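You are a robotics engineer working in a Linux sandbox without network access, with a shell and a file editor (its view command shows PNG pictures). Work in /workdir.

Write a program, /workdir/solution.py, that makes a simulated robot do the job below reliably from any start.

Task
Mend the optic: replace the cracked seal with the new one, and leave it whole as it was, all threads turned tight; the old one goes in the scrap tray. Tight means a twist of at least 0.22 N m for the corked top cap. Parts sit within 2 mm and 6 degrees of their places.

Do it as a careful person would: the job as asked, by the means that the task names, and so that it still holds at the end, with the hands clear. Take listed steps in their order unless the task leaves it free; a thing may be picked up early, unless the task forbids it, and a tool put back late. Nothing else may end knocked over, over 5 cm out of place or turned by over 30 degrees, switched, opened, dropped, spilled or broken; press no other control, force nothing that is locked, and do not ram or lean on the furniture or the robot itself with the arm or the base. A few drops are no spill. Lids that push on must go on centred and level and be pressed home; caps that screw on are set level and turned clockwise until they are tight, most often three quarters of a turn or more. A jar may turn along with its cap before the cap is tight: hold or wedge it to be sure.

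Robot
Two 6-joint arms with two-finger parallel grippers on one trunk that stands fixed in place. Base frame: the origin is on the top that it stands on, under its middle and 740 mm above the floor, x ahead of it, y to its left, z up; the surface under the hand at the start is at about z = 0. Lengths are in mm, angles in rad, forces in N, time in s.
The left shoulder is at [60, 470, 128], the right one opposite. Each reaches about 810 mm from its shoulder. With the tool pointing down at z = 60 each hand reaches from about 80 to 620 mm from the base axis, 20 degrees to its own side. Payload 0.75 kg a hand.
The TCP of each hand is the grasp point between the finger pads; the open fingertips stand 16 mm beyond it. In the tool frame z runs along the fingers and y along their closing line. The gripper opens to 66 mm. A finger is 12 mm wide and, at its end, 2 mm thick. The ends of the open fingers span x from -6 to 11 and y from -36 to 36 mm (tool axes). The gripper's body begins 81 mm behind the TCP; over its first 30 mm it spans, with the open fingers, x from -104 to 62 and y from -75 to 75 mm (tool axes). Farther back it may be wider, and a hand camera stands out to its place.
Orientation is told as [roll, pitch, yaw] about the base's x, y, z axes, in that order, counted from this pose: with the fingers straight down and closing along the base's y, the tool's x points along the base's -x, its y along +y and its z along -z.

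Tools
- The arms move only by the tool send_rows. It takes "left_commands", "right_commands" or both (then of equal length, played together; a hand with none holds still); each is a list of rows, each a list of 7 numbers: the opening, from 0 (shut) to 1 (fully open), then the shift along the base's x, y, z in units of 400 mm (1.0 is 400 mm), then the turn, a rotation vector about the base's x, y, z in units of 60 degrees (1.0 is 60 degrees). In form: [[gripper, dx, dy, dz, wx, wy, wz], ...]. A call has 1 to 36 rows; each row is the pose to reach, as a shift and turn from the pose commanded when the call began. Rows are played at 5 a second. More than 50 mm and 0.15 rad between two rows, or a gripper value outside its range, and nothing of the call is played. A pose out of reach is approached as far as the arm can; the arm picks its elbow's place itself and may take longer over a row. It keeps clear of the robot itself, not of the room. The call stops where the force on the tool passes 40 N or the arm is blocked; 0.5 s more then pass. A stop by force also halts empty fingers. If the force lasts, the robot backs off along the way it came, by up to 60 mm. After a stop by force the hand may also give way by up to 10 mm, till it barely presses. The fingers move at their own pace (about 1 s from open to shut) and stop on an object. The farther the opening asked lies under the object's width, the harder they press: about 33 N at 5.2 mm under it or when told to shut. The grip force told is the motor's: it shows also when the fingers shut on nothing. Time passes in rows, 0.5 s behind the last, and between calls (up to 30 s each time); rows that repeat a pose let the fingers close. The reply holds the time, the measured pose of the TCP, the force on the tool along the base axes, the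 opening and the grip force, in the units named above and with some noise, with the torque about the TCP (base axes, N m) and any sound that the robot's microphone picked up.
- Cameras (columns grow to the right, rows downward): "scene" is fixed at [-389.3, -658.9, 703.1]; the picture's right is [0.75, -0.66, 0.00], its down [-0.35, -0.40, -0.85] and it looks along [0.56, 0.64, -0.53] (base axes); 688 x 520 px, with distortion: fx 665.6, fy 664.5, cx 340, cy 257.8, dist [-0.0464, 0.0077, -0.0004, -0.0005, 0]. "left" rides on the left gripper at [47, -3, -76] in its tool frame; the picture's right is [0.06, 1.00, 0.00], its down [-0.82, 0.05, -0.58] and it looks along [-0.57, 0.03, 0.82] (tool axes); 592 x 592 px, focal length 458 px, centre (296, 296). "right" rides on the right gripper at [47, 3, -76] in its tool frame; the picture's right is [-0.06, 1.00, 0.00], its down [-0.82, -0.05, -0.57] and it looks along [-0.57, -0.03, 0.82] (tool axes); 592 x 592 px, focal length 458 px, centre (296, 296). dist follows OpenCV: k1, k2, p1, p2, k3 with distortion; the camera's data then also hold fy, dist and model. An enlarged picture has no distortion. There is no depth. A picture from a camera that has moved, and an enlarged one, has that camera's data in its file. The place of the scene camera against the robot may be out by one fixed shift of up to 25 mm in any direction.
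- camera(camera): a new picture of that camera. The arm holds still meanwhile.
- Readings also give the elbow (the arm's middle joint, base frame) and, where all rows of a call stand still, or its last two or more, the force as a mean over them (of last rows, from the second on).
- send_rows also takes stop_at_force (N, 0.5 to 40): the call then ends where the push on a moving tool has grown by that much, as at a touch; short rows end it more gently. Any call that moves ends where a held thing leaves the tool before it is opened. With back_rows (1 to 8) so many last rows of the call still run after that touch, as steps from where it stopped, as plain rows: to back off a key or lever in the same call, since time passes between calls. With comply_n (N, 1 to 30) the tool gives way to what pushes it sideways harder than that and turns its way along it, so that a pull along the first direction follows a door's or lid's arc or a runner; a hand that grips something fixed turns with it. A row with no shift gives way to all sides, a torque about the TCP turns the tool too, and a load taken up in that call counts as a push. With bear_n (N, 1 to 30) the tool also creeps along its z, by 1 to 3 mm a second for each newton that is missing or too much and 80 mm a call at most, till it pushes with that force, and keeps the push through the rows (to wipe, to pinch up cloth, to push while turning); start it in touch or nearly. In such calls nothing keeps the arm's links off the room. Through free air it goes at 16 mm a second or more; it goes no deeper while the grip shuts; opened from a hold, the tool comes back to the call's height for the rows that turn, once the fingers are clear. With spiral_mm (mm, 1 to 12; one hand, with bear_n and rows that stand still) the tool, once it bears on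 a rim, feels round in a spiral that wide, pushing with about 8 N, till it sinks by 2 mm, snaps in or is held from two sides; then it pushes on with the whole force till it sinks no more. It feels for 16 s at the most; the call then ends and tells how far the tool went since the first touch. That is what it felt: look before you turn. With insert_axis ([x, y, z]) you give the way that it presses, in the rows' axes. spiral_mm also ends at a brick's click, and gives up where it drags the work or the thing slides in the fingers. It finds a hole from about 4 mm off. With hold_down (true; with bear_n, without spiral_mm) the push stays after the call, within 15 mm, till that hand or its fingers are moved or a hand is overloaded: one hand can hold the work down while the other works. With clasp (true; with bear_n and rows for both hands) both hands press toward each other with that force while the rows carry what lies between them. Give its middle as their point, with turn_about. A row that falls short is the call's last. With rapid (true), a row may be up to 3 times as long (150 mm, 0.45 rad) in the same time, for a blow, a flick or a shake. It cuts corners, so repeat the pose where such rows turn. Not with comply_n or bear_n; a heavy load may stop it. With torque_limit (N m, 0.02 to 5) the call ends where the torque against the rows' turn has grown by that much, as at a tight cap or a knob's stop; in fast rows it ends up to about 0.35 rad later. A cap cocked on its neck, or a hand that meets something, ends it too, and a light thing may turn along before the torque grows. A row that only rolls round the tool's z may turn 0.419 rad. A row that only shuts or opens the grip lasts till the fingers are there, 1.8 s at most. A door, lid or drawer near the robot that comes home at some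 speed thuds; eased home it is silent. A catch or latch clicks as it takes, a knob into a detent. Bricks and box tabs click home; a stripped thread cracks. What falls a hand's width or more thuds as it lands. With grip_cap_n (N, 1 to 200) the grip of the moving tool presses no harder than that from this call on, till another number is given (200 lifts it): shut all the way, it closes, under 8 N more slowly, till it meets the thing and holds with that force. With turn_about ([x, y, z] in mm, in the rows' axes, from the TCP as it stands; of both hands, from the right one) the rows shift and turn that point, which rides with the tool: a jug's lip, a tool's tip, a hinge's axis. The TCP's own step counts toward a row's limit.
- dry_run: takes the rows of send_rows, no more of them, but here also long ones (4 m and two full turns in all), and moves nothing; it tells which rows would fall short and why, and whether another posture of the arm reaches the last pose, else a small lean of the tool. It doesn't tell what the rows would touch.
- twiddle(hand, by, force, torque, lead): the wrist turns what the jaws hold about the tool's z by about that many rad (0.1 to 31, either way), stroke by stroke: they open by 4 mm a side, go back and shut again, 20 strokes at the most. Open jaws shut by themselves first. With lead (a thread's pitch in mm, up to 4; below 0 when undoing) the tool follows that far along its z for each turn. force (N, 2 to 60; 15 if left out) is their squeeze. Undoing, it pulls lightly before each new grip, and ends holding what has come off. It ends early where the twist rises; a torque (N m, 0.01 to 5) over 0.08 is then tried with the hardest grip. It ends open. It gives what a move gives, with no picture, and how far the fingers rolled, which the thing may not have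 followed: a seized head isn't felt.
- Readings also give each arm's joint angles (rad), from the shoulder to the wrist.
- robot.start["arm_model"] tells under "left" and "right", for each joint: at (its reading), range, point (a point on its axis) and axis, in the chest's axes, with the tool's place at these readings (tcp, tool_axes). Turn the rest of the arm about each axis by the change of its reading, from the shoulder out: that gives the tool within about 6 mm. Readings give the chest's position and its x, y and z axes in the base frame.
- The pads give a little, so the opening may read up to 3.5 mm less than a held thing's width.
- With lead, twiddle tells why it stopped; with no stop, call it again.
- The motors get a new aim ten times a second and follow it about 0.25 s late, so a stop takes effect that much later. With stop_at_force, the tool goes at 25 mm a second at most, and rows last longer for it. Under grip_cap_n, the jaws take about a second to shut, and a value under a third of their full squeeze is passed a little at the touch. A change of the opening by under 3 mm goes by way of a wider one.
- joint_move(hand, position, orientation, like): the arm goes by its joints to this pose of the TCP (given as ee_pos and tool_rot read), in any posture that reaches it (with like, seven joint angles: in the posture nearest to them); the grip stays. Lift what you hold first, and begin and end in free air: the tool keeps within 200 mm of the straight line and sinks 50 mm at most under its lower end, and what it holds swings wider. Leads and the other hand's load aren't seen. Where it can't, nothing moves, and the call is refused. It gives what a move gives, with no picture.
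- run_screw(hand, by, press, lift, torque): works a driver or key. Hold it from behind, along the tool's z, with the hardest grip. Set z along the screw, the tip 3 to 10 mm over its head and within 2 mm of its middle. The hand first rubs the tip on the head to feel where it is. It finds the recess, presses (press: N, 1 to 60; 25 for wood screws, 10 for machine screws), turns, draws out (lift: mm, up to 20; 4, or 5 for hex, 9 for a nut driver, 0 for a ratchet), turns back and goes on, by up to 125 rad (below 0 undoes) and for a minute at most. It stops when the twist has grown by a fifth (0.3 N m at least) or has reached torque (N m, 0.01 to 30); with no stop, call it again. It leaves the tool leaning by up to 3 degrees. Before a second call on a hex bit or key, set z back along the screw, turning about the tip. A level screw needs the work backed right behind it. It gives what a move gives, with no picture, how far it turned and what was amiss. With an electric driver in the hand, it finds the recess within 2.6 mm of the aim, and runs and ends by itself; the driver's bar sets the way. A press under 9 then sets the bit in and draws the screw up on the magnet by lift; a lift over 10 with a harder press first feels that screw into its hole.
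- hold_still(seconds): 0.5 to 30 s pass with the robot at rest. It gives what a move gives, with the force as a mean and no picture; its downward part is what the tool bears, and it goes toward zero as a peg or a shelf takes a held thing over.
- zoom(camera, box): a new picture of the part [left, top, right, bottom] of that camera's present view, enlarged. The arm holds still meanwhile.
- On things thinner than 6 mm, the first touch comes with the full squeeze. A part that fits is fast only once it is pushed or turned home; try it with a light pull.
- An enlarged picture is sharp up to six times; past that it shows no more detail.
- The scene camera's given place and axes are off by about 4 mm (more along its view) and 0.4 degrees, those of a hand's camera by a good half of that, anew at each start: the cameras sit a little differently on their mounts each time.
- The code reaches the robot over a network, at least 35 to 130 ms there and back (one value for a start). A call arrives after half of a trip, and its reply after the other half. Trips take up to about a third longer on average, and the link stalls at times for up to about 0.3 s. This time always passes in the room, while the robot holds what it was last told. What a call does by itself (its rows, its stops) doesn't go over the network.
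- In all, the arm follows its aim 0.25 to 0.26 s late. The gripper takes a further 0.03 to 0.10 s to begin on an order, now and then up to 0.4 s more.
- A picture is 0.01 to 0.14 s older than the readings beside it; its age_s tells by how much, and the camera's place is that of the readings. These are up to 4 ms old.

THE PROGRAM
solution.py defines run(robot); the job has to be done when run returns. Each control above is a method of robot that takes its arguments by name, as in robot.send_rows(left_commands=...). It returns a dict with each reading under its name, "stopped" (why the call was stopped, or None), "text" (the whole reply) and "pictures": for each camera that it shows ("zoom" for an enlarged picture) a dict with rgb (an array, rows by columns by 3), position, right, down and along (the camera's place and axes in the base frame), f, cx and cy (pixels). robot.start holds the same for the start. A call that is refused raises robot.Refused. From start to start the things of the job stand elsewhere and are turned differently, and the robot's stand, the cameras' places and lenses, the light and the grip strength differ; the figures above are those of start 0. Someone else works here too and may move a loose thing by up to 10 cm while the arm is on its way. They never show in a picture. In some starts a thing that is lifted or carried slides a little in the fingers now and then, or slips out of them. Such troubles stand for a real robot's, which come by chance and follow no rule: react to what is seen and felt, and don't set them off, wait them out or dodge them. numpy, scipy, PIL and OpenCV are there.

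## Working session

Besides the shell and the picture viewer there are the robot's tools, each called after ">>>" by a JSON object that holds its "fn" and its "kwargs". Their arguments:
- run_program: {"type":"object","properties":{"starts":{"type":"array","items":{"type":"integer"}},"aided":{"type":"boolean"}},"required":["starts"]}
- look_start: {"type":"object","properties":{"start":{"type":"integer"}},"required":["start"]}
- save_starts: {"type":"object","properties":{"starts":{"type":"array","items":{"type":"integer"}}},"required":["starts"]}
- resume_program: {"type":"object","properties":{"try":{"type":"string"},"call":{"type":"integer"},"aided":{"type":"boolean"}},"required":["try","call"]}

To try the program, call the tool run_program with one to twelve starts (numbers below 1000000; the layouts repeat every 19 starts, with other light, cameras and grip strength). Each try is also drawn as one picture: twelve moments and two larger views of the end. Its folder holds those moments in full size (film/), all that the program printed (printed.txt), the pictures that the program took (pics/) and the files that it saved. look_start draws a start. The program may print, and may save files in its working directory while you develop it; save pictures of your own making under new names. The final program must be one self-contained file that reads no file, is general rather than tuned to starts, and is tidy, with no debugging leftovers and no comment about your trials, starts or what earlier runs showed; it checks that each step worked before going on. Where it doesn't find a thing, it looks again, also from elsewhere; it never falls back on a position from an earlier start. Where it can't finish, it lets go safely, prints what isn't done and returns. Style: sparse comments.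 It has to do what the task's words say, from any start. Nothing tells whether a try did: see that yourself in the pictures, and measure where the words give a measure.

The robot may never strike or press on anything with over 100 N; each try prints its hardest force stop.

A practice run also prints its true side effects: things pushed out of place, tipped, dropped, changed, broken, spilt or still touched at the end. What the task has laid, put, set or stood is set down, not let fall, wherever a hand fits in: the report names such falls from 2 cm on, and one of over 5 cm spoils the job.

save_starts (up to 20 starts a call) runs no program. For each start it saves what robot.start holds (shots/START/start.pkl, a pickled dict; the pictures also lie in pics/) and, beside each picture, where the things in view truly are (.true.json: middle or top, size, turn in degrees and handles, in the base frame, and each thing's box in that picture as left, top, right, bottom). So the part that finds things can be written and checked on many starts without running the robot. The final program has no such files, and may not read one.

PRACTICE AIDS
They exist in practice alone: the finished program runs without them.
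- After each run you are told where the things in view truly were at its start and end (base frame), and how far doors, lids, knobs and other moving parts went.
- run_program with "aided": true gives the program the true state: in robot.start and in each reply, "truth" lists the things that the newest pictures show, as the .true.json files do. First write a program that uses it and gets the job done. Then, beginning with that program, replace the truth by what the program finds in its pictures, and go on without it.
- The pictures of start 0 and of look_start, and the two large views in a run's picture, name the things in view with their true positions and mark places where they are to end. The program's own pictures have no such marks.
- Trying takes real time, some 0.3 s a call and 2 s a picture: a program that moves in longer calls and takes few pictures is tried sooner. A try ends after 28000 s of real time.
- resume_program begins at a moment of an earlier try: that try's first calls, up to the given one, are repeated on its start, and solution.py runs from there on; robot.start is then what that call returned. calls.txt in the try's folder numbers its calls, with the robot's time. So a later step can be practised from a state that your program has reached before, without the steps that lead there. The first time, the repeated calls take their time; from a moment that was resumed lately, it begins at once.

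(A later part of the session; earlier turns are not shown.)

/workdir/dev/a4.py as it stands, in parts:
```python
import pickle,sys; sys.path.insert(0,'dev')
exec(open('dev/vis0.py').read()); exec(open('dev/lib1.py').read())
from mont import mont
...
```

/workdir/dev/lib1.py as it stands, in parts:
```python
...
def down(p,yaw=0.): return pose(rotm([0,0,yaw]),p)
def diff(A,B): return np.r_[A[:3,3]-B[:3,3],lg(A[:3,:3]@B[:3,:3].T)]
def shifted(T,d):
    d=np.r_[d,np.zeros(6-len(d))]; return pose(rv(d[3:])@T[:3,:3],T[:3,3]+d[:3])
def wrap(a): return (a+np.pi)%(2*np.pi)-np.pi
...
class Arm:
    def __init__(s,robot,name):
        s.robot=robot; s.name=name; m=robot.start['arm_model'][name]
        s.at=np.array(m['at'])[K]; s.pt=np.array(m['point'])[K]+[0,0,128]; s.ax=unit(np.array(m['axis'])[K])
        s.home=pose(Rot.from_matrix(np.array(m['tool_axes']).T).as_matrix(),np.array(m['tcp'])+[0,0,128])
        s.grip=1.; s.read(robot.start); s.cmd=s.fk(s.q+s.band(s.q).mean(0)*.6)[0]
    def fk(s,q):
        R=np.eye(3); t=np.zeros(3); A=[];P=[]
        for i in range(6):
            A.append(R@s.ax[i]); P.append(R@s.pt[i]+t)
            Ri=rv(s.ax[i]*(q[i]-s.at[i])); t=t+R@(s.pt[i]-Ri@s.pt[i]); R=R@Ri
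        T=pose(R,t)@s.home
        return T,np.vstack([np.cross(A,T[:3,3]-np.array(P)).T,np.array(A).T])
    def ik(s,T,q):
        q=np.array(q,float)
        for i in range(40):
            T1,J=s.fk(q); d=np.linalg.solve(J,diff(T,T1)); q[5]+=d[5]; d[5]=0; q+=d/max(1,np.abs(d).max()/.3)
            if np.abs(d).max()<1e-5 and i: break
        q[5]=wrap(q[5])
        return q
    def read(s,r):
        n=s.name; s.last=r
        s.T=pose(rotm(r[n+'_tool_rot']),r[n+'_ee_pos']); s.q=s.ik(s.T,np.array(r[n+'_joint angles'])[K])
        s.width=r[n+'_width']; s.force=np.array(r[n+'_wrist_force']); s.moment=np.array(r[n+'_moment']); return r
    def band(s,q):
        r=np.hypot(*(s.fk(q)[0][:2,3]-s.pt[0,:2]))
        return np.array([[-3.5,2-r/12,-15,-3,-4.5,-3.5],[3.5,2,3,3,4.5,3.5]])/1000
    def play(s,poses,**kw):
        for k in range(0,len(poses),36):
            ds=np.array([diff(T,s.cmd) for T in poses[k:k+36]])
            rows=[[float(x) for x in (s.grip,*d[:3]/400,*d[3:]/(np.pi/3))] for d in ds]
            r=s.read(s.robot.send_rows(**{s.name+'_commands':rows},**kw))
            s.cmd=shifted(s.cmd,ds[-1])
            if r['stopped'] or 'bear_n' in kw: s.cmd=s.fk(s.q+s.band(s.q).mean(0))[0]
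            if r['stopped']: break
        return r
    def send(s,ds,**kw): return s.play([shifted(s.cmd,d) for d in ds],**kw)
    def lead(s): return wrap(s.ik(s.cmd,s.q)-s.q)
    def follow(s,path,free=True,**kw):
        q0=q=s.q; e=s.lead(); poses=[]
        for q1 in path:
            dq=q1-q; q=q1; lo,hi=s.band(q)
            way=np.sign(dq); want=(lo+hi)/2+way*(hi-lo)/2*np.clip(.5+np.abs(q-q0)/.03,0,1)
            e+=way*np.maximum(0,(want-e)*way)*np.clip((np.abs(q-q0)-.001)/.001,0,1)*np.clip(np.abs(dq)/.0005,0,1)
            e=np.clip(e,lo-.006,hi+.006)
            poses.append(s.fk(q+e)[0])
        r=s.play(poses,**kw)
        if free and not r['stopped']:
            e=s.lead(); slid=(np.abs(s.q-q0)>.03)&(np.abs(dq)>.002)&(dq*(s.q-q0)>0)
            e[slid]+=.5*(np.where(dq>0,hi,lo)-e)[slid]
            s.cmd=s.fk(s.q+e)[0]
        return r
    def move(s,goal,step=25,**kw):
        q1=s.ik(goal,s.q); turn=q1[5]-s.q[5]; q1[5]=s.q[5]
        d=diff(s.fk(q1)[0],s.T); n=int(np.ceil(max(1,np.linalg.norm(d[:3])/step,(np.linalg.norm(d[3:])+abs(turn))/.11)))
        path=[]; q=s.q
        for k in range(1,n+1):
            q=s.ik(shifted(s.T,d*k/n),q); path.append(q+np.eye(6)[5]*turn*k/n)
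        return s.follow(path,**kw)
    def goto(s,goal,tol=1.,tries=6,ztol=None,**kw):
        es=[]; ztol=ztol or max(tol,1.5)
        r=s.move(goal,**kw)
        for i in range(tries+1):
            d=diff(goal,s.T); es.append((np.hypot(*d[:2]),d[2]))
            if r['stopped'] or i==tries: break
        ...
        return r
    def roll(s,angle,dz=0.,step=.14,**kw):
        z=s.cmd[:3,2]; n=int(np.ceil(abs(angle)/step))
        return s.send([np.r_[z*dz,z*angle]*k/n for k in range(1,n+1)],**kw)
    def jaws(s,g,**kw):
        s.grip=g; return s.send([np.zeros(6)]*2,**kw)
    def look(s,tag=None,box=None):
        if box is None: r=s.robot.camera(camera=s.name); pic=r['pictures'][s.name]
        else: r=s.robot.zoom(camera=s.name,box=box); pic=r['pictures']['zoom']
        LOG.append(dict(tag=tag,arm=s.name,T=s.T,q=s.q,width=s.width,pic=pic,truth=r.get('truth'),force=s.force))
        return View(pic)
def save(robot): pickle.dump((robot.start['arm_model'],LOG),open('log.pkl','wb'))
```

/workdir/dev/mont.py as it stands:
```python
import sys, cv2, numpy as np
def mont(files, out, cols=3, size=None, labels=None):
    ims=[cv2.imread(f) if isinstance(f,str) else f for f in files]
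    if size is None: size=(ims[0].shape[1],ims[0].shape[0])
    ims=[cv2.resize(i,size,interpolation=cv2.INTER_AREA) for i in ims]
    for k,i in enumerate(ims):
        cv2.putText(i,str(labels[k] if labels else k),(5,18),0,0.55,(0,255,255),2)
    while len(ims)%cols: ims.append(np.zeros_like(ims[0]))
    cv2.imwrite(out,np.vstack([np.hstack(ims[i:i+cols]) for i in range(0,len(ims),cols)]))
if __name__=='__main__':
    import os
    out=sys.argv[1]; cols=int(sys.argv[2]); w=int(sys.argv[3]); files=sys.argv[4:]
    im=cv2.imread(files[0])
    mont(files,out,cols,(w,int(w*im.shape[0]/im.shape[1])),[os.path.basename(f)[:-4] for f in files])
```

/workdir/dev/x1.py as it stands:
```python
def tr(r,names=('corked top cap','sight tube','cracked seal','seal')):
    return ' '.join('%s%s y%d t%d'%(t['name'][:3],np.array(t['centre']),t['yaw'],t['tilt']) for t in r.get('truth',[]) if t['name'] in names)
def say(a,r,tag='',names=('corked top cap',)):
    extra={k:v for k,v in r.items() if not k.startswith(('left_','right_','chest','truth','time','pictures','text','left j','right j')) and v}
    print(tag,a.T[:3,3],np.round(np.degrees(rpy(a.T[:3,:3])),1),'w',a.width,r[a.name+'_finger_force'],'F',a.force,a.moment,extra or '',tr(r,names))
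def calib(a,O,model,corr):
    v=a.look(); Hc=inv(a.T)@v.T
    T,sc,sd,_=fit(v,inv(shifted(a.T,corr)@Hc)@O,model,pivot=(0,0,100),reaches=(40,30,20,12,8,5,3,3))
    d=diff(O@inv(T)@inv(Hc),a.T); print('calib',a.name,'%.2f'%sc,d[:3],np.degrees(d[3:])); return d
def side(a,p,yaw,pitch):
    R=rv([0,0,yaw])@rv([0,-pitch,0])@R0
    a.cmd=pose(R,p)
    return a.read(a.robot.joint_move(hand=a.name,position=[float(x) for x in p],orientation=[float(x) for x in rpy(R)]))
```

```bash
cd /workdir; python3 - <<'EOF'
s=open('dev/lib1.py').read()
a=s.index('    def band(s,q):'); b=s.index('    def roll(')
s=s[:a]+'''    def band(s,q):
        r=np.hypot(*(s.fk(q)[0][:2,3]-s.pt[0,:2]))
        return np.array([[0,-r/23,-6,0,0,0],[3.5,r/23+3,9,3.5,4.5,4]])/1000
    def rest(s,q): return s.fk(q+s.band(q)[0])[0]
    def play(s,poses,**kw):
        for k in range(0,len(poses),36):
            ds=np.array([diff(T,s.cmd) for T in poses[k:k+36]])
            rows=[[float(x) for x in (s.grip,*d[:3]/400,*d[3:]/(np.pi/3))] for d in ds]
            r=s.read(s.robot.send_rows(**{s.name+'_commands':rows},**kw))
            s.cmd=shifted(s.cmd,ds[-1])
            if r['stopped'] or 'bear_n' in kw: s.cmd=s.rest(s.q)
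            if r['stopped']: break
        return r
    def send(s,ds,**kw): return s.play([shifted(s.cmd,d) for d in ds],**kw)
    def lead(s): return wrap(s.ik(s.cmd,s.q)-s.q)
    def follow(s,path,free=True,**kw):
        q0=q=s.q; way=np.zeros(6); poses=[]
        for q1 in path:
            dq=q1-q; q=q1; mid,half=s.band(q)
            way=np.clip(way+dq/.003,-1,1)
            poses.append(s.fk(q+mid+way*half)[0])
        r=s.play(poses+poses[-1:]*2+[s.rest(q)],**kw)
        if free and not r['stopped']:
            gain=np.where((np.abs(way)>.5)|(np.abs(s.q-q0)>.004),.5,0)
            s.cmd=s.fk(q+mid-gain*np.clip(q-s.q,-.04,.04))[0]
        return r
    def move(s,goal,step=25,**kw):
        q1=s.ik(goal,s.q); turn=q1[5]-s.q[5]; q1[5]=s.q[5]
        d=diff(s.fk(q1)[0],s.T); n=int(np.ceil(max(1,np.linalg.norm(d[:3])/step,(np.linalg.norm(d[3:])+abs(turn))/.12)))
        path=[]; q=s.q
        for k in range(1,n+1):
            q=s.ik(shifted(s.T,d*k/n),q); path.append(q+np.eye(6)[5]*turn*k/n)
        return s.follow(path,**kw)
    def goto(s,goal,tol=1.,tries=6,ztol=None,**kw):
        es=[]; ztol=ztol or max(tol,1.5)
        r=s.move(goal,**kw)
        for i in range(tries+1):
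            d=diff(goal,s.T); es.append((np.hypot(*d[:2]),d[2]))
            if r['stopped'] or i==tries: break
            if abs(d[2])>ztol or es[-1][0]>max(tol,4) or np.linalg.norm(d[3:])>.02*max(1,tol): r=s.move(goal,**kw)
            elif es[-1][0]>tol:
                dq=np.zeros(6); dq[3:5]=np.linalg.solve(s.fk(s.q)[1][:2,3:5],d[:2]); r=s.follow([s.q+dq],**kw)
            else: break
        print('goto',s.name,goal[:3,3],' '.join('%.1f/%.1f'%e for e in es),r['stopped'] or '')
        return r
'''+s[b:]
s=s.replace("s.cmd=s.fk(s.q+s.band(s.q).mean(0)*.6)[0]","s.cmd=s.fk(s.q+s.band(s.q)[0]*.6)[0]")
open('dev/lib1.py','w').write(s)
EOF
cat > dev/e9.py <<'EOF'
def run(robot):
    a=Arm(robot,'right'); b=Arm(robot,'left')
    o=np.array([140,10,0]); A=np.array([142.1,9.5,-4]); Y=-np.pi/2
    a.goto(down([200,-300,330]),4); a.goto(down(o+[-30,0,220]),3); a.look('whole')
    b.goto(down([200,300,330]),4); side(b,o+[0,210,120],-np.pi/2,.8); b.look('side'); b.look('whole',[200,150,400,450])
    for yaw in (0,np.pi/2,0,Y):
        a.goto(down(A+[0,0,190],yaw),1); a.look('whole')
    for i in range(8):
        a.goto(down(A+[0,0,139+i*.7],Y),.8,step=10)
        if i in (0,7): a.look('capopen')
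        r=a.jaws(0,grip_cap_n=25)
        if i in (0,7): a.look('capgrip')
        r=a.roll(-np.pi,-.7); say(a,r,'roll')
        if i<7: r=a.jaws(1)
    def off(name,z0,z1,spot,zs):
        a.goto(down(A+[0,0,z1],-Y),2,step=8); a.look(name+'held'); b.look(name+'held',[200,100,400,400])
        a.goto(down([*spot,z1],-Y),3); a.goto(down([*spot,zs+15],-Y),3); a.look(name+'held')
        r=a.move(down([*spot,zs-6],-Y),step=3,free=False); say(a,r,'set',(name,)); r=a.jaws(1); say(a,r,'open',(name,)); a.look(name+'set')
        a.goto(down([*spot,zs+50],-Y),3); a.look(name+'table')
        a.goto(down([*spot,200],-Y),3); a.look(name+'table'); a.goto(down(A+[0,0,170],-Y),1); a.look('after'+name); b.look('after'+name,[220,200,380,400])
    off('corked top cap',0,180,(150,-110),16)
    a.goto(down(A+[0,0,108],-Y),1,step=10); a.look('tubeopen'); r=a.jaws(0,grip_cap_n=15); say(a,r,'grip',('sight tube',)); a.look('tubegrip')
    off('sight tube',0,180,(80,-140),26)
    a.goto(down(A+[0,0,130],-Y),1,step=10); a.look('sealhover')
    a.goto(down(A+[0,0,88],-Y),1,step=10); a.look('sealopen'); b.look('sealopen',[220,200,380,400]); r=a.jaws(0,grip_cap_n=15); say(a,r,'grip',('cracked seal',)); a.look('sealgrip'); b.look('sealgrip',[220,200,380,400])
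    off('cracked seal',0,165,(150,-190),14)
    for yaw in (0,Y):
        a.goto(down(A+[0,0,160],yaw),1); a.look('bare')
    a.goto(down([200,-300,330]),4)
    b.look('bare',[240,200,360,320]); b.look('bare',[240,280,360,400])
    side(b,o+[0,150,110],-np.pi/2,.9); b.look('bare'); b.look('bare',[200,180,400,380])
    save(robot)
EOF
cat dev/vis0.py dev/lib1.py dev/x1.py dev/e9.py > solution.py
```

```text
(no output)
```

>>> {"fn": "run_program", "kwargs": {"starts": [15], "aided": true}}

```text
start 15: the program ran to its end; ended at 306 s after 172 calls; force stops 0; side effects: none; picture: runs/015_start15/film.png
truly, at the start (base frame, mm): seal middle [175.0, 134.0, 6.0], turned -33.0 degrees; sight tube middle [140.0, 10.0, 99.0], turned -90.0 degrees; corked top cap middle [140.0, 10.0, 140.0], turned -90.0 degrees; cracked seal middle [140.0, 10.0, 76.0], turned -90.0 degrees; scrap tray top [120.0, 260.0, 4.0], turned -86.0 degrees; scrap tray middle [120.0, 260.0, 14.0], turned -86.0 degrees
truly, at the end (base frame, mm): seal middle [175.0, 134.0, 6.0], turned -33.0 degrees; sight tube middle [78.0, -137.0, 21.0], turned -89.0 degrees; corked top cap middle [148.0, -102.0, 20.0], turned -96.0 degrees; cracked seal middle [146.0, -188.0, 6.0], turned -90.0 degrees; scrap tray middle [120.0, 260.0, 14.0], turned -86.0 degrees; leaflet middle [425.0, -113.0, 133.0], turned -109.0 degrees
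5 1.0/3.5 0.5/-1.5 
roll [142.4   9.6 143.3] [ 0.  -0.2 89.6] w 41.9 23.2 F [0.9 4.8 0.9] [-0.17  0.   -0.02]  cor[140.   9. 146.] y86 t2
goto right [142.1   9.5 139.9] 0.8/2.8 0.9/-3.5 0.8/5.1 1.1/-2.7 1.6/1.7 1.1/-3.6 0.4/0.2 
roll [142.6   9.9 142.7] [ 0.  -0.1 89.2] w 41.6 22.4 F [1.  2.8 0. ] [-0.08  0.05 -0.02]  cor[141.  10. 147.] y-96 t2
goto right [142.1   9.5 176. ] 1.3/-3.6 0.4/0.7 
goto right [ 150. -110.  180.] 1.4/1.0 
goto right [ 150. -110.   31.] 3.4/-0.3 0.8/-0.5 
set [ 150.5 -103.4   19.9] [-0.3 -2.1 90.2] w 41.4 22.1 F [-2.1 -6.8  6.9] [ 1.18 -0.11  0.06]  cor[ 149. -103.   24.] y-96 t3
open [ 150.  -103.2   20. ] [-0.1 -2.1 90.3] w 66.0 0.1 F [ 0.1 -0.3  0.7] [-0.04 -0.03  0.02]  cor[ 148. -102.   20.] y-96 t0
goto right [ 150. -110.   66.] 3.5/-2.3 0.5/-2.2 
goto right [ 150. -110.  200.] 1.3/-0.9 
goto right [142.1   9.5 166. ] 1.0/2.1 0.6/-1.4 
goto right [142.1   9.5 104. ] 1.2/4.5 0.2/-2.2 0.7/1.2 
grip [141.5   9.4 103. ] [ 0.1  0.  89.8] w 39.4 12.4 F [1.  3.6 0.8] [-0.27 -0.01  0.  ]  sig[139.  11.  99.] y-89 t0
goto right [142.1   9.5 176. ] 2.0/-0.7 
goto right [  80. -140.  180.] 1.9/-1.8 
goto right [  80. -140.   41.] 1.5/2.2 
set [  80.4 -138.7   22.8] [ 0.  -0.4 90.2] w 39.4 12.8 F [0.1 0.9 3. ] [-0.14 -0.06  0.04]  sig[  78. -137.   21.] y-89 t0
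open [  80.5 -138.7   22.7] [ 0.  -0.4 90.1] w 66.0 0.0 F [-0.6  1.1  1. ] [-0.2  -0.01 -0.03]  sig[  78. -137.   21.] y-89 t0
goto right [  80. -140.   76.] 0.4/-2.1 
goto right [  80. -140.  200.] 0.7/-1.5 
goto right [142.1   9.5 166. ] 2.0/0.8 1.4/1.5 1.1/3.6 0.7/-2.6 1.2/-0.1 0.6/0.0 
goto right [142.1   9.5 126. ] 1.5/5.8 0.2/-1.6 0.8/-0.3 
goto right [142.1   9.5  84. ] 0.9/2.2 0.9/0.4 
grip [142.3   9.2  83.5] [ 0.1  0.  90. ] w 41.8 12.7 F [ 1.6  5.4 -0.9] [-0.15  0.5   0.  ]  cra[140.  10.  76.] y-89 t0
goto right [142.1   9.5 161. ] 1.2/-2.3 1.2/-0.1 
goto right [ 150. -190.  165.] 2.1/-1.5 
goto right [ 150. -190.   29.] 3.9/-0.4 0.7/-0.6 
set [ 148.1 -190.4   16.1] [ 0.1 -0.3 89.5] w 40.1 14.0 F [ -5.  -10.9  25.4] [-0.62 -0.4  -0.21]  cra[ 146. -188.    6.] y-90 t0
open [ 147.2 -190.4   17.1] [ 0.5 -0.5 89.3] w 65.8 0.1 F [-0.8  0.8  0.3] [-0.24  0.11 -0.06]  cra[ 146. -188.    6.] y-90 t0
goto right [ 150. -190.   64.] 3.0/-0.8 0.5/-0.9 
goto right [ 150. -190.  200.] 1.6/-1.3 
goto right [142.1   9.5 166. ] 0.9/3.1 1.1/-0.8 0.3/-2.5 0.7/-0.1 
goto right [142.1   9.5 156. ] 0.3/-0.9 
goto right [142.1   9.5 156. ] 0.6/-1.1 
goto right [ 200. -300.  330.] 2.0/0.9
```

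```bash
cd /workdir; cut -c1-160 runs/015_start15/printed.txt | head -32; ls runs/015_start15/pics | grep png | tr '\n' ' '
```

```text
goto right [ 200. -300.  330.] 2.2/-0.8 
goto right [110.  10. 220.] 2.4/3.4 0.9/1.1 
goto left [200. 300. 330.] 1.6/-1.1 
goto right [142.1   9.5 186. ] 0.8/-2.2 1.7/1.1 0.9/1.0 
goto right [142.1   9.5 186. ] 0.7/-3.7 1.3/-0.3 0.3/-0.2 
goto right [142.1   9.5 186. ] 0.8/-1.2 
goto right [142.1   9.5 186. ] 0.7/0.3 
goto right [142.1   9.5 135. ] 1.2/4.6 0.7/-3.2 1.1/4.5 1.8/-1.6 1.2/1.3 0.6/0.3 
roll [142.1   9.3 135.2] [-0.2  0.6 89.8] w 41.3 22.8 F [-1.1 -6.   0.6] [ 0.24 -0.28 -0.04]  cor[140.  10. 141.] y89 t0
goto right [142.1   9.5 135.7] 1.0/-1.6 0.4/1.5 
roll [142.1   9.8 134.7] [ 0.1  0.9 89.4] w 40.9 22.5 F [-2.5 -9.7 -6.9] [ 0.26 -0.64 -0.07]  cor[140.  10. 141.] y-91 t0
goto right [142.1   9.5 136.4] 0.6/-2.5 1.4/1.8 1.3/-1.2 0.8/-1.5 1.8/-1.5 0.2/-1.5 
roll [142.1   9.6 138. ] [ 0.1 -0.2 89.4] w 41.6 21.1 F [-0.7 -8.1 -7.2] [ 0.24 -0.04 -0.03]  cor[140.  10. 142.] y88 t0
goto right [142.1   9.5 137.1] 0.9/0.3 0.9/0.2 0.8/0.1 0.4/0.3 
roll [142.2  10.2 137. ] [ 0.   0.2 89.4] w 41.3 22.0 F [ 0.1  4.9 -0.1] [ 0.05 -0.13 -0.04]  cor[140.  10. 142.] y-93 t0
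goto right [142.1   9.5 137.8] 2.0/-2.6 1.0/1.5 0.7/1.3 
roll [142.1  10.3 136.9] [-0.   0.1 89.9] w 41.1 22.5 F [ 0.8  0.9 -0.1] [ 0.05 -0.04 -0.08]  cor[140.  10. 143.] y87 t0
goto right [142.1   9.5 138.5] 1.1/-1.5 0.4/-2.4 0.4/2.1 0.6/0.1 
roll [142.2  10.1 139.1] [ 0.   0.2 89.4] w 41.2 21.9 F [-1.  -7.1 -2.3] [ 0.19  0.02 -0.07]  cor[140.  10. 144.] y-93 t0
goto right [142.1   9.5 139.2] 0.7/-2.5 1.0/3.5 0.5/-1.5 
roll [142.4   9.6 143.3] [ 0.  -0.2 89.6] w 41.9 23.2 F [0.9 4.8 0.9] [-0.17  0.   -0.02]  cor[140.   9. 146.] y86 t2
goto right [142.1   9.5 139.9] 0.8/2.8 0.9/-3.5 0.8/5.1 1.1/-2.7 1.6/1.7 1.1/-3.6 0.4/0.2 
roll [142.6   9.9 142.7] [ 0.  -0.1 89.2] w 41.6 22.4 F [1.  2.8 0. ] [-0.08  0.05 -0.02]  cor[141.  10. 147.] y-96 t2
goto right [142.1   9.5 176. ] 1.3/-3.6 0.4/0.7 
goto right [ 150. -110.  180.] 1.4/1.0 
goto right [ 150. -110.   31.] 3.4/-0.3 0.8/-0.5 
set [ 150.5 -103.4   19.9] [-0.3 -2.1 90.2] w 41.4 22.1 F [-2.1 -6.8  6.9] [ 1.18 -0.11  0.06]  cor[ 149. -103.   24.] y-96 t3
open [ 150.  -103.2   20. ] [-0.1 -2.1 90.3] w 66.0 0.1 F [ 0.1 -0.3  0.7] [-0.04 -0.03  0.02]  cor[ 148. -102.   20.] y-96 t0
goto right [ 150. -110.   66.] 3.5/-2.3 0.5/-2.2 
goto right [ 150. -110.  200.] 1.3/-0.9 
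goto right [142.1   9.5 166. ] 1.0/2.1 0.6/-1.4 
goto right [142.1   9.5 104. ] 1.2/4.5 0.2/-2.2 0.7/1.2 
000_left.png 000_right.png 000_scene.png 005_right.png 009_left.png 010_zoom.png 014_right.png 019_right.png 022_right.png 024_right.png 033_right.png 035_right.png 101_right.png 104_right.png 108_right.png 109_zoom.png 114_right.png 117_right.png 121_right.png 123_right.png 126_right.png 127_zoom.png 132_right.png 134_right.png 136_right.png 137_zoom.png 141_right.png 144_right.png 146_right.png 148_right.png 156_right.png 157_zoom.png 161_right.png 165_right.png 166_zoom.png 168_right.png 169_zoom.png 172_right.png 173_zoom.png 178_right.png 181_right.png 184_right.png 186_right.png 192_right.png 193_zoom.png 195_right.png 197_right.png 200_zoom.png 201_zoom.png 203_left.png 204_zoom.png 
```

```bash
cd /workdir; P=runs/015_start15/pics; python3 dev/mont.py dev/m.png 4 480 $P/127_zoom.png $P/157_zoom.png $P/166_zoom.png $P/169_zoom.png $P/173_zoom.png $P/193_zoom.png $P/109_zoom.png $P/137_zoom.png;  python3 dev/mont.py dev/m1.png 3 640 $P/200_zoom.png $P/201_zoom.png $P/204_zoom.png
```

```text
(no output)
```

View /workdir/dev/m.png

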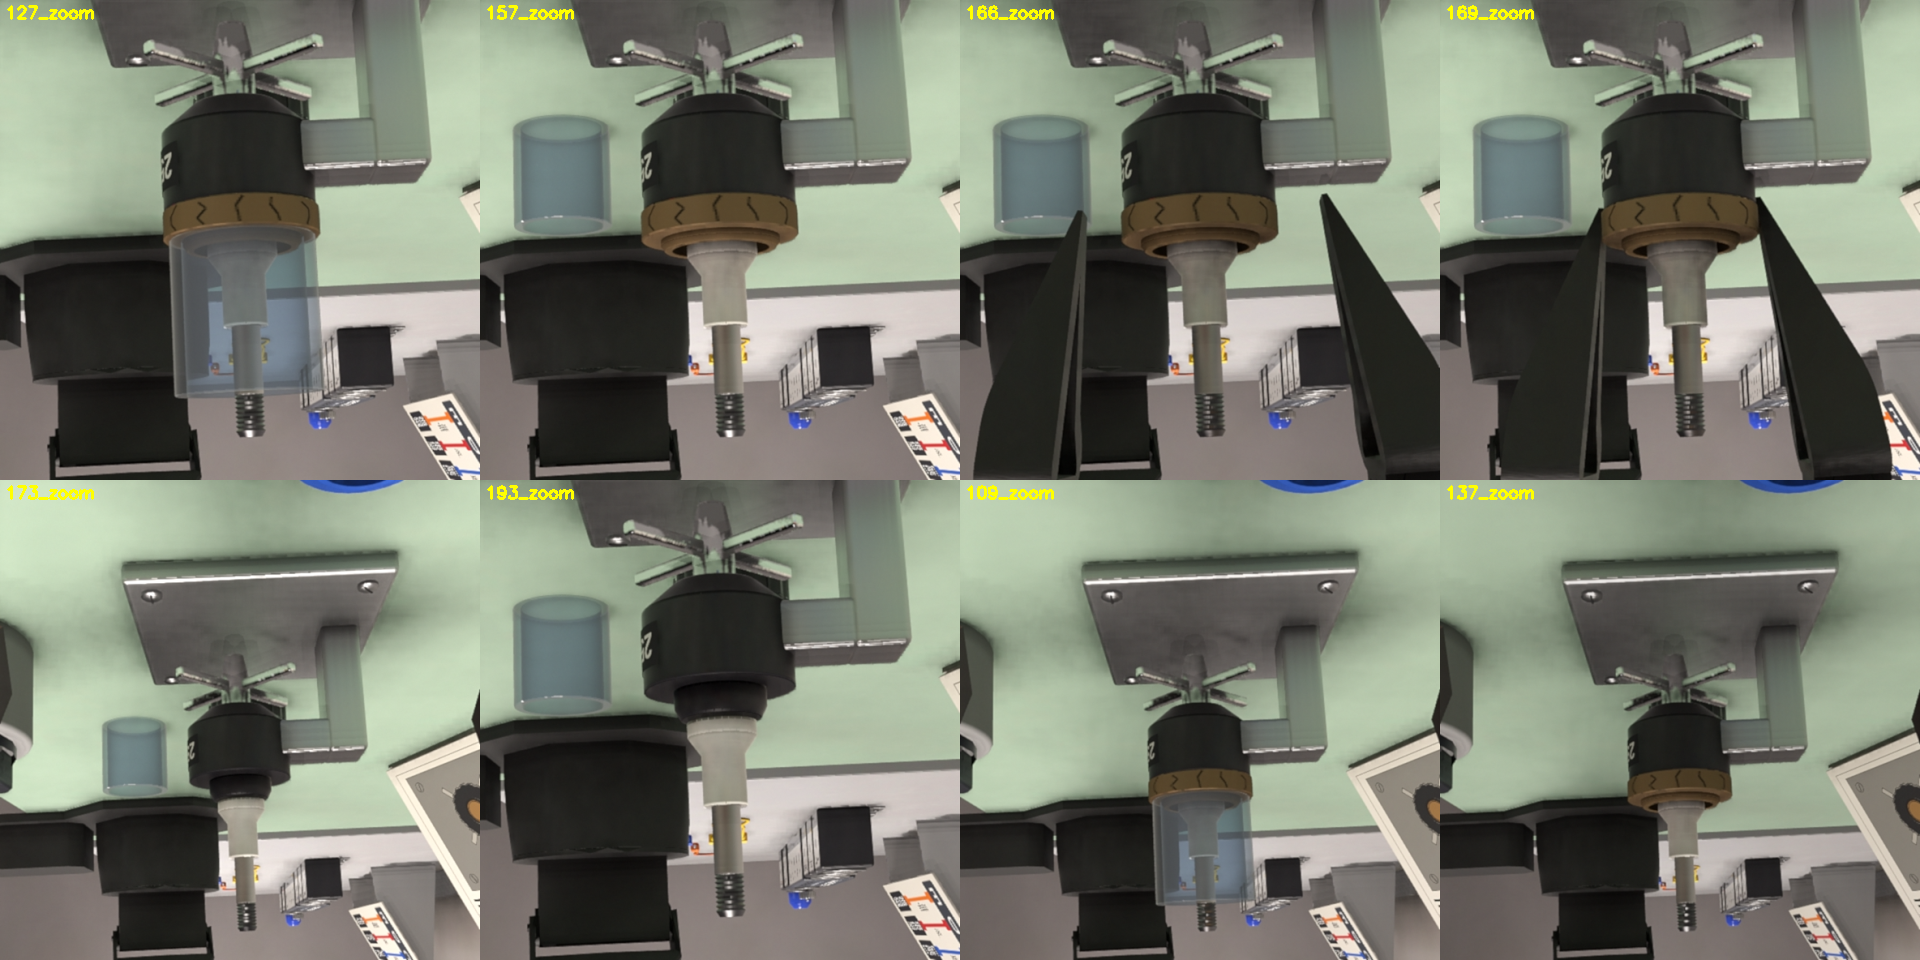

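View /workdir/dev/m1.png

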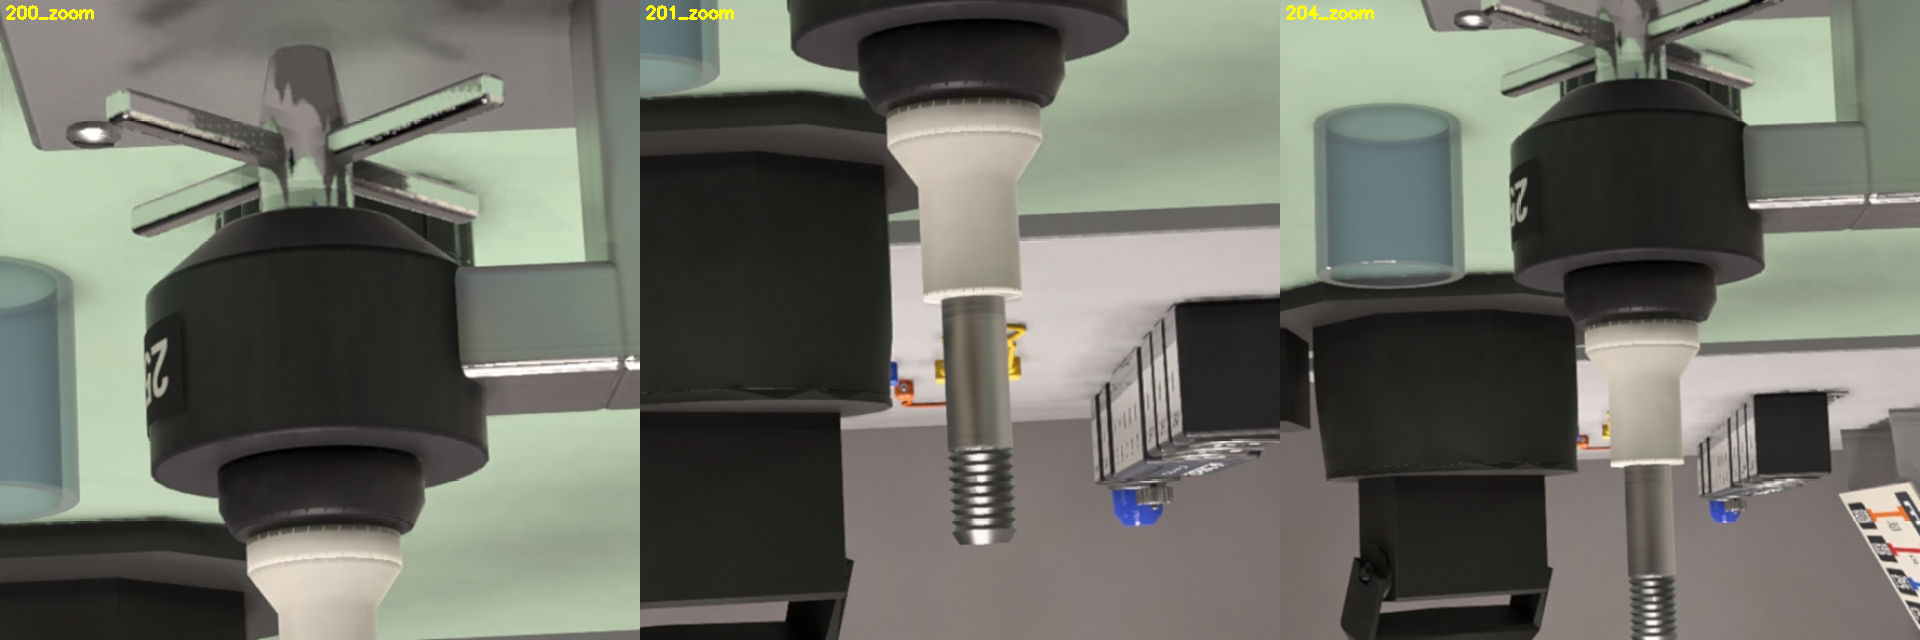

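```bash
cd /workdir; P=runs/015_start15/pics; python3 dev/mont.py dev/m.png 4 480 $(for i in 014 019 033 035 108 114 117 121 123 126 132 134; do echo $P/${i}_right.png; done);  python3 dev/mont.py dev/m1.png 4 480 $(for i in 136 141 146 156 161 165 168 172 178 184 192 195; do echo $P/${i}_right.png; done)
```

```text
(no output)
```

View /workdir/dev/m.png

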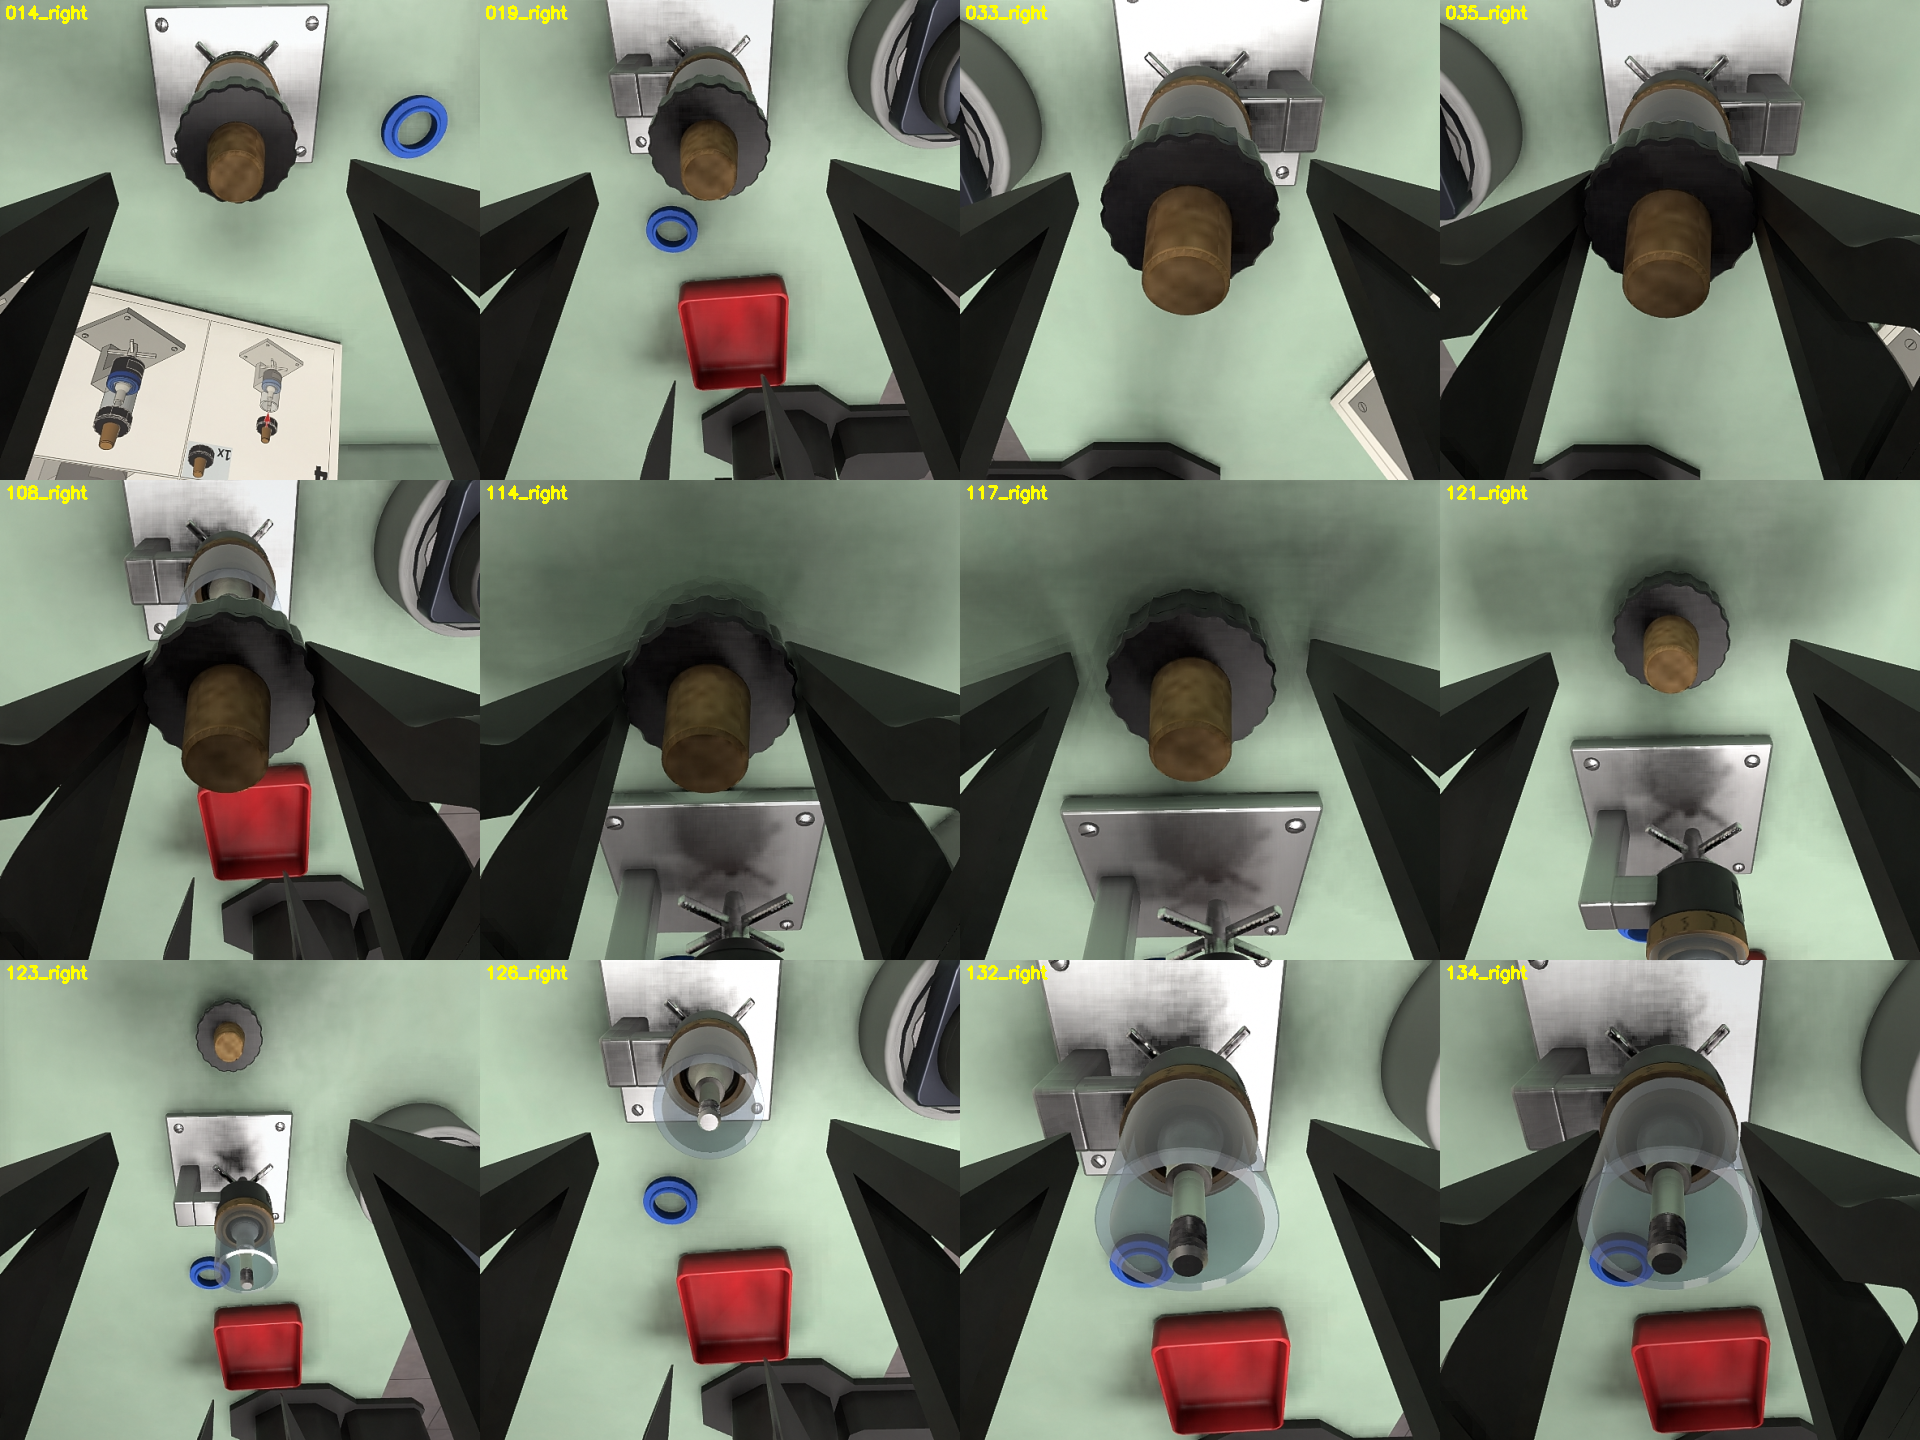

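View /workdir/dev/m1.png

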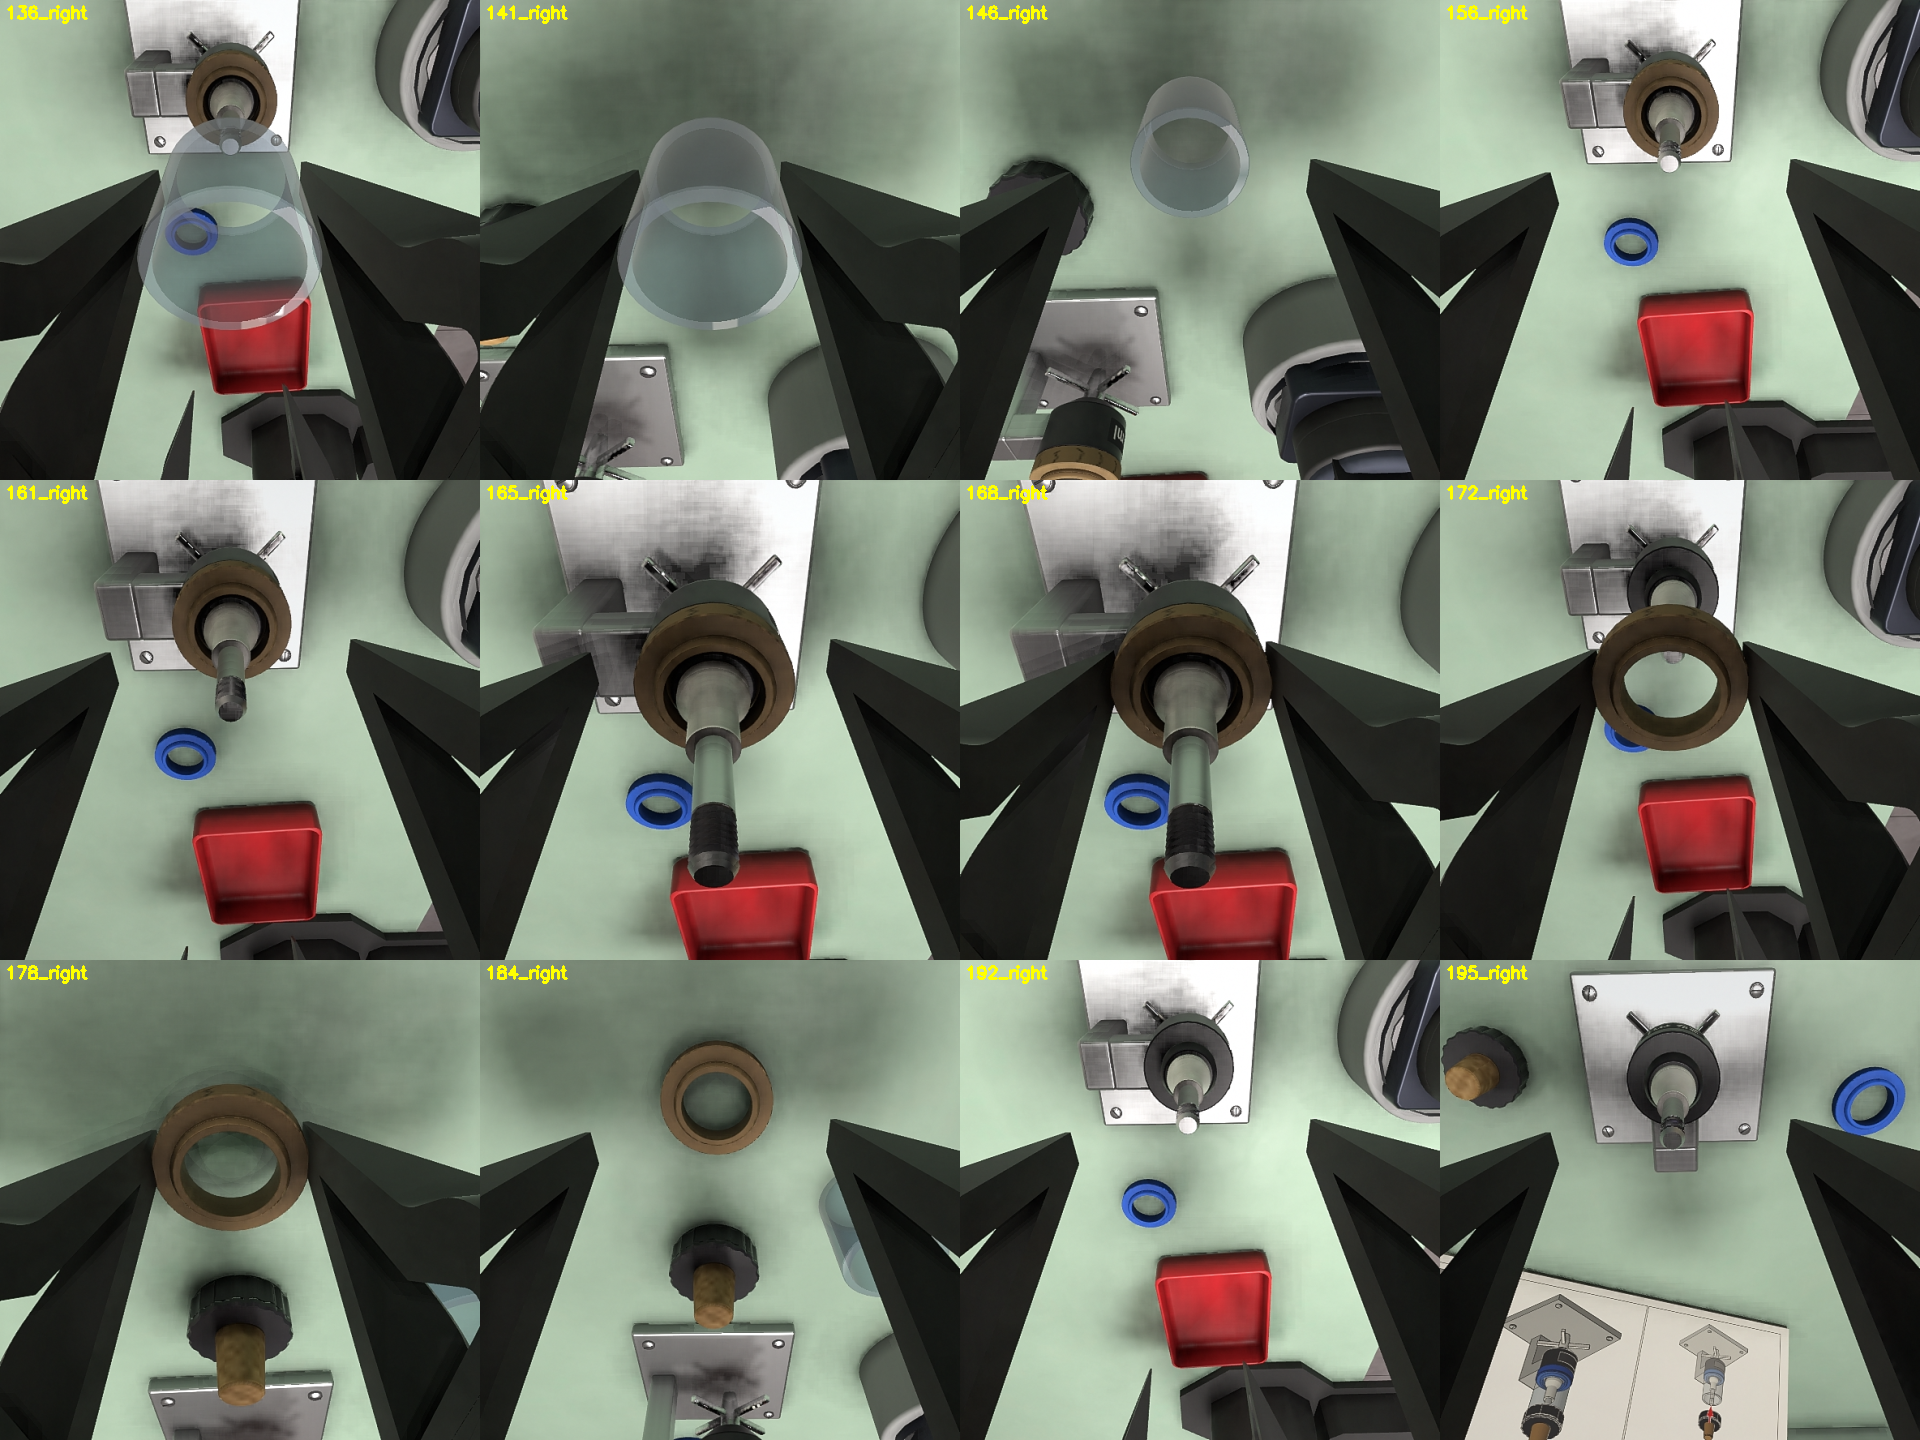

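```bash
cd /workdir; sed -n '98,112p;130,138p;166,174p' runs/015_start15/calls.txt | tr '\n' ';'; cat >> dev/x1.py <<'EOF'
def resumed(robot,start):
    if 'arm_model' not in robot.start: robot.start['arm_model']=pickle.load(open('/workdir/shots/%d/start.pkl'%start,'rb'))['arm_model']
def pitch(a,dz):
    return np.eye(6)[1]*dz/a.fk(a.q)[1][2,1]
def press(a,dz,n=4,**kw):
    mid,half=a.band(a.q); e=np.eye(6)[1]
    q=a.q+mid+half*e
    return a.play([a.fk(q+pitch(a,-dz)*min(1,k/n))[0] for k in range(1,n+3)],**kw)
def scan(a,name,A,zs,yaw,offs,up=9):
    for dx,dy in offs:
        q=a.ik(down(A+[dx,dy,zs],yaw),a.q); G=a.fk(q+pitch(a,up))[0]
        a.goto(G,.6,ztol=2.5,step=8); e=diff(a.T,G)[:3]+[dx,dy,0]; t0=tr(a.last,(name,))
        r=press(a,a.T[2,3]-A[2]-zs+5); print('try',e,t0,end=' -> '); say(a,r,'',(name,))
        a.follow([a.q+pitch(a,up+2)*k/3 for k in (1,2,3)],free=False)
EOF
cat > dev/e10.py <<'EOF'
def run(robot):
    resumed(robot,15)
    a=Arm(robot,'right'); a.grip=0; A=np.array([142.1,9.5,-4]); say(a,robot.start,'',('corked top cap','sight tube','cracked seal'))
    offs=[(0,0),(1,0),(2,0),(3,0),(-1,0),(-2,0),(-3,0),(0,1),(0,2),(0,3),(0,-1),(0,-2),(0,-3),(0,0)]
    t={t['name']:t for t in robot.start['truth']}
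    for name,z in (('corked top cap',144),('sight tube',99),('cracked seal',76)):
        if name in t and t[name]['centre'][2]>z+20:
            zs=a.T[2,3]+4-(t[name]['centre'][2]-z); print(name,zs)
            scan(a,name,A,zs,np.pi/2,offs,up=12 if z>140 else 12 if z<80 else 7)
EOF
sed -i "s/        print('goto',s.name/        if VERBOSE: print('goto',s.name/; s/^LOG=\[\]/LOG=[]; VERBOSE=False/" dev/lib1.py
cat dev/vis0.py dev/lib1.py dev/x1.py dev/e10.py > solution.py
```

```text
98 210.9 s camera;99 213.2 s send_rows;100 214.6 s send_rows;101 214.7 s camera;102 214.8 s zoom;103 217.4 s send_rows;104 218.8 s send_rows;105 220.1 s send_rows;106 220.2 s camera;107 222.8 s send_rows;108 222.9 s camera;109 226.1 s send_rows;110 226.2 s camera;111 226.3 s zoom;112 228.9 s send_rows;130 251.6 s send_rows;131 253.0 s send_rows;132 254.4 s send_rows;133 254.4 s camera;134 256.6 s send_rows;135 258.0 s send_rows;136 258.1 s camera;137 258.2 s zoom;138 260.4 s send_rows;166 298.9 s camera;167 304.6 s send_rows;168 304.6 s zoom;169 304.7 s zoom;170 306.2 s joint_move;171 306.2 s camera;172 306.5 s zoom;
```

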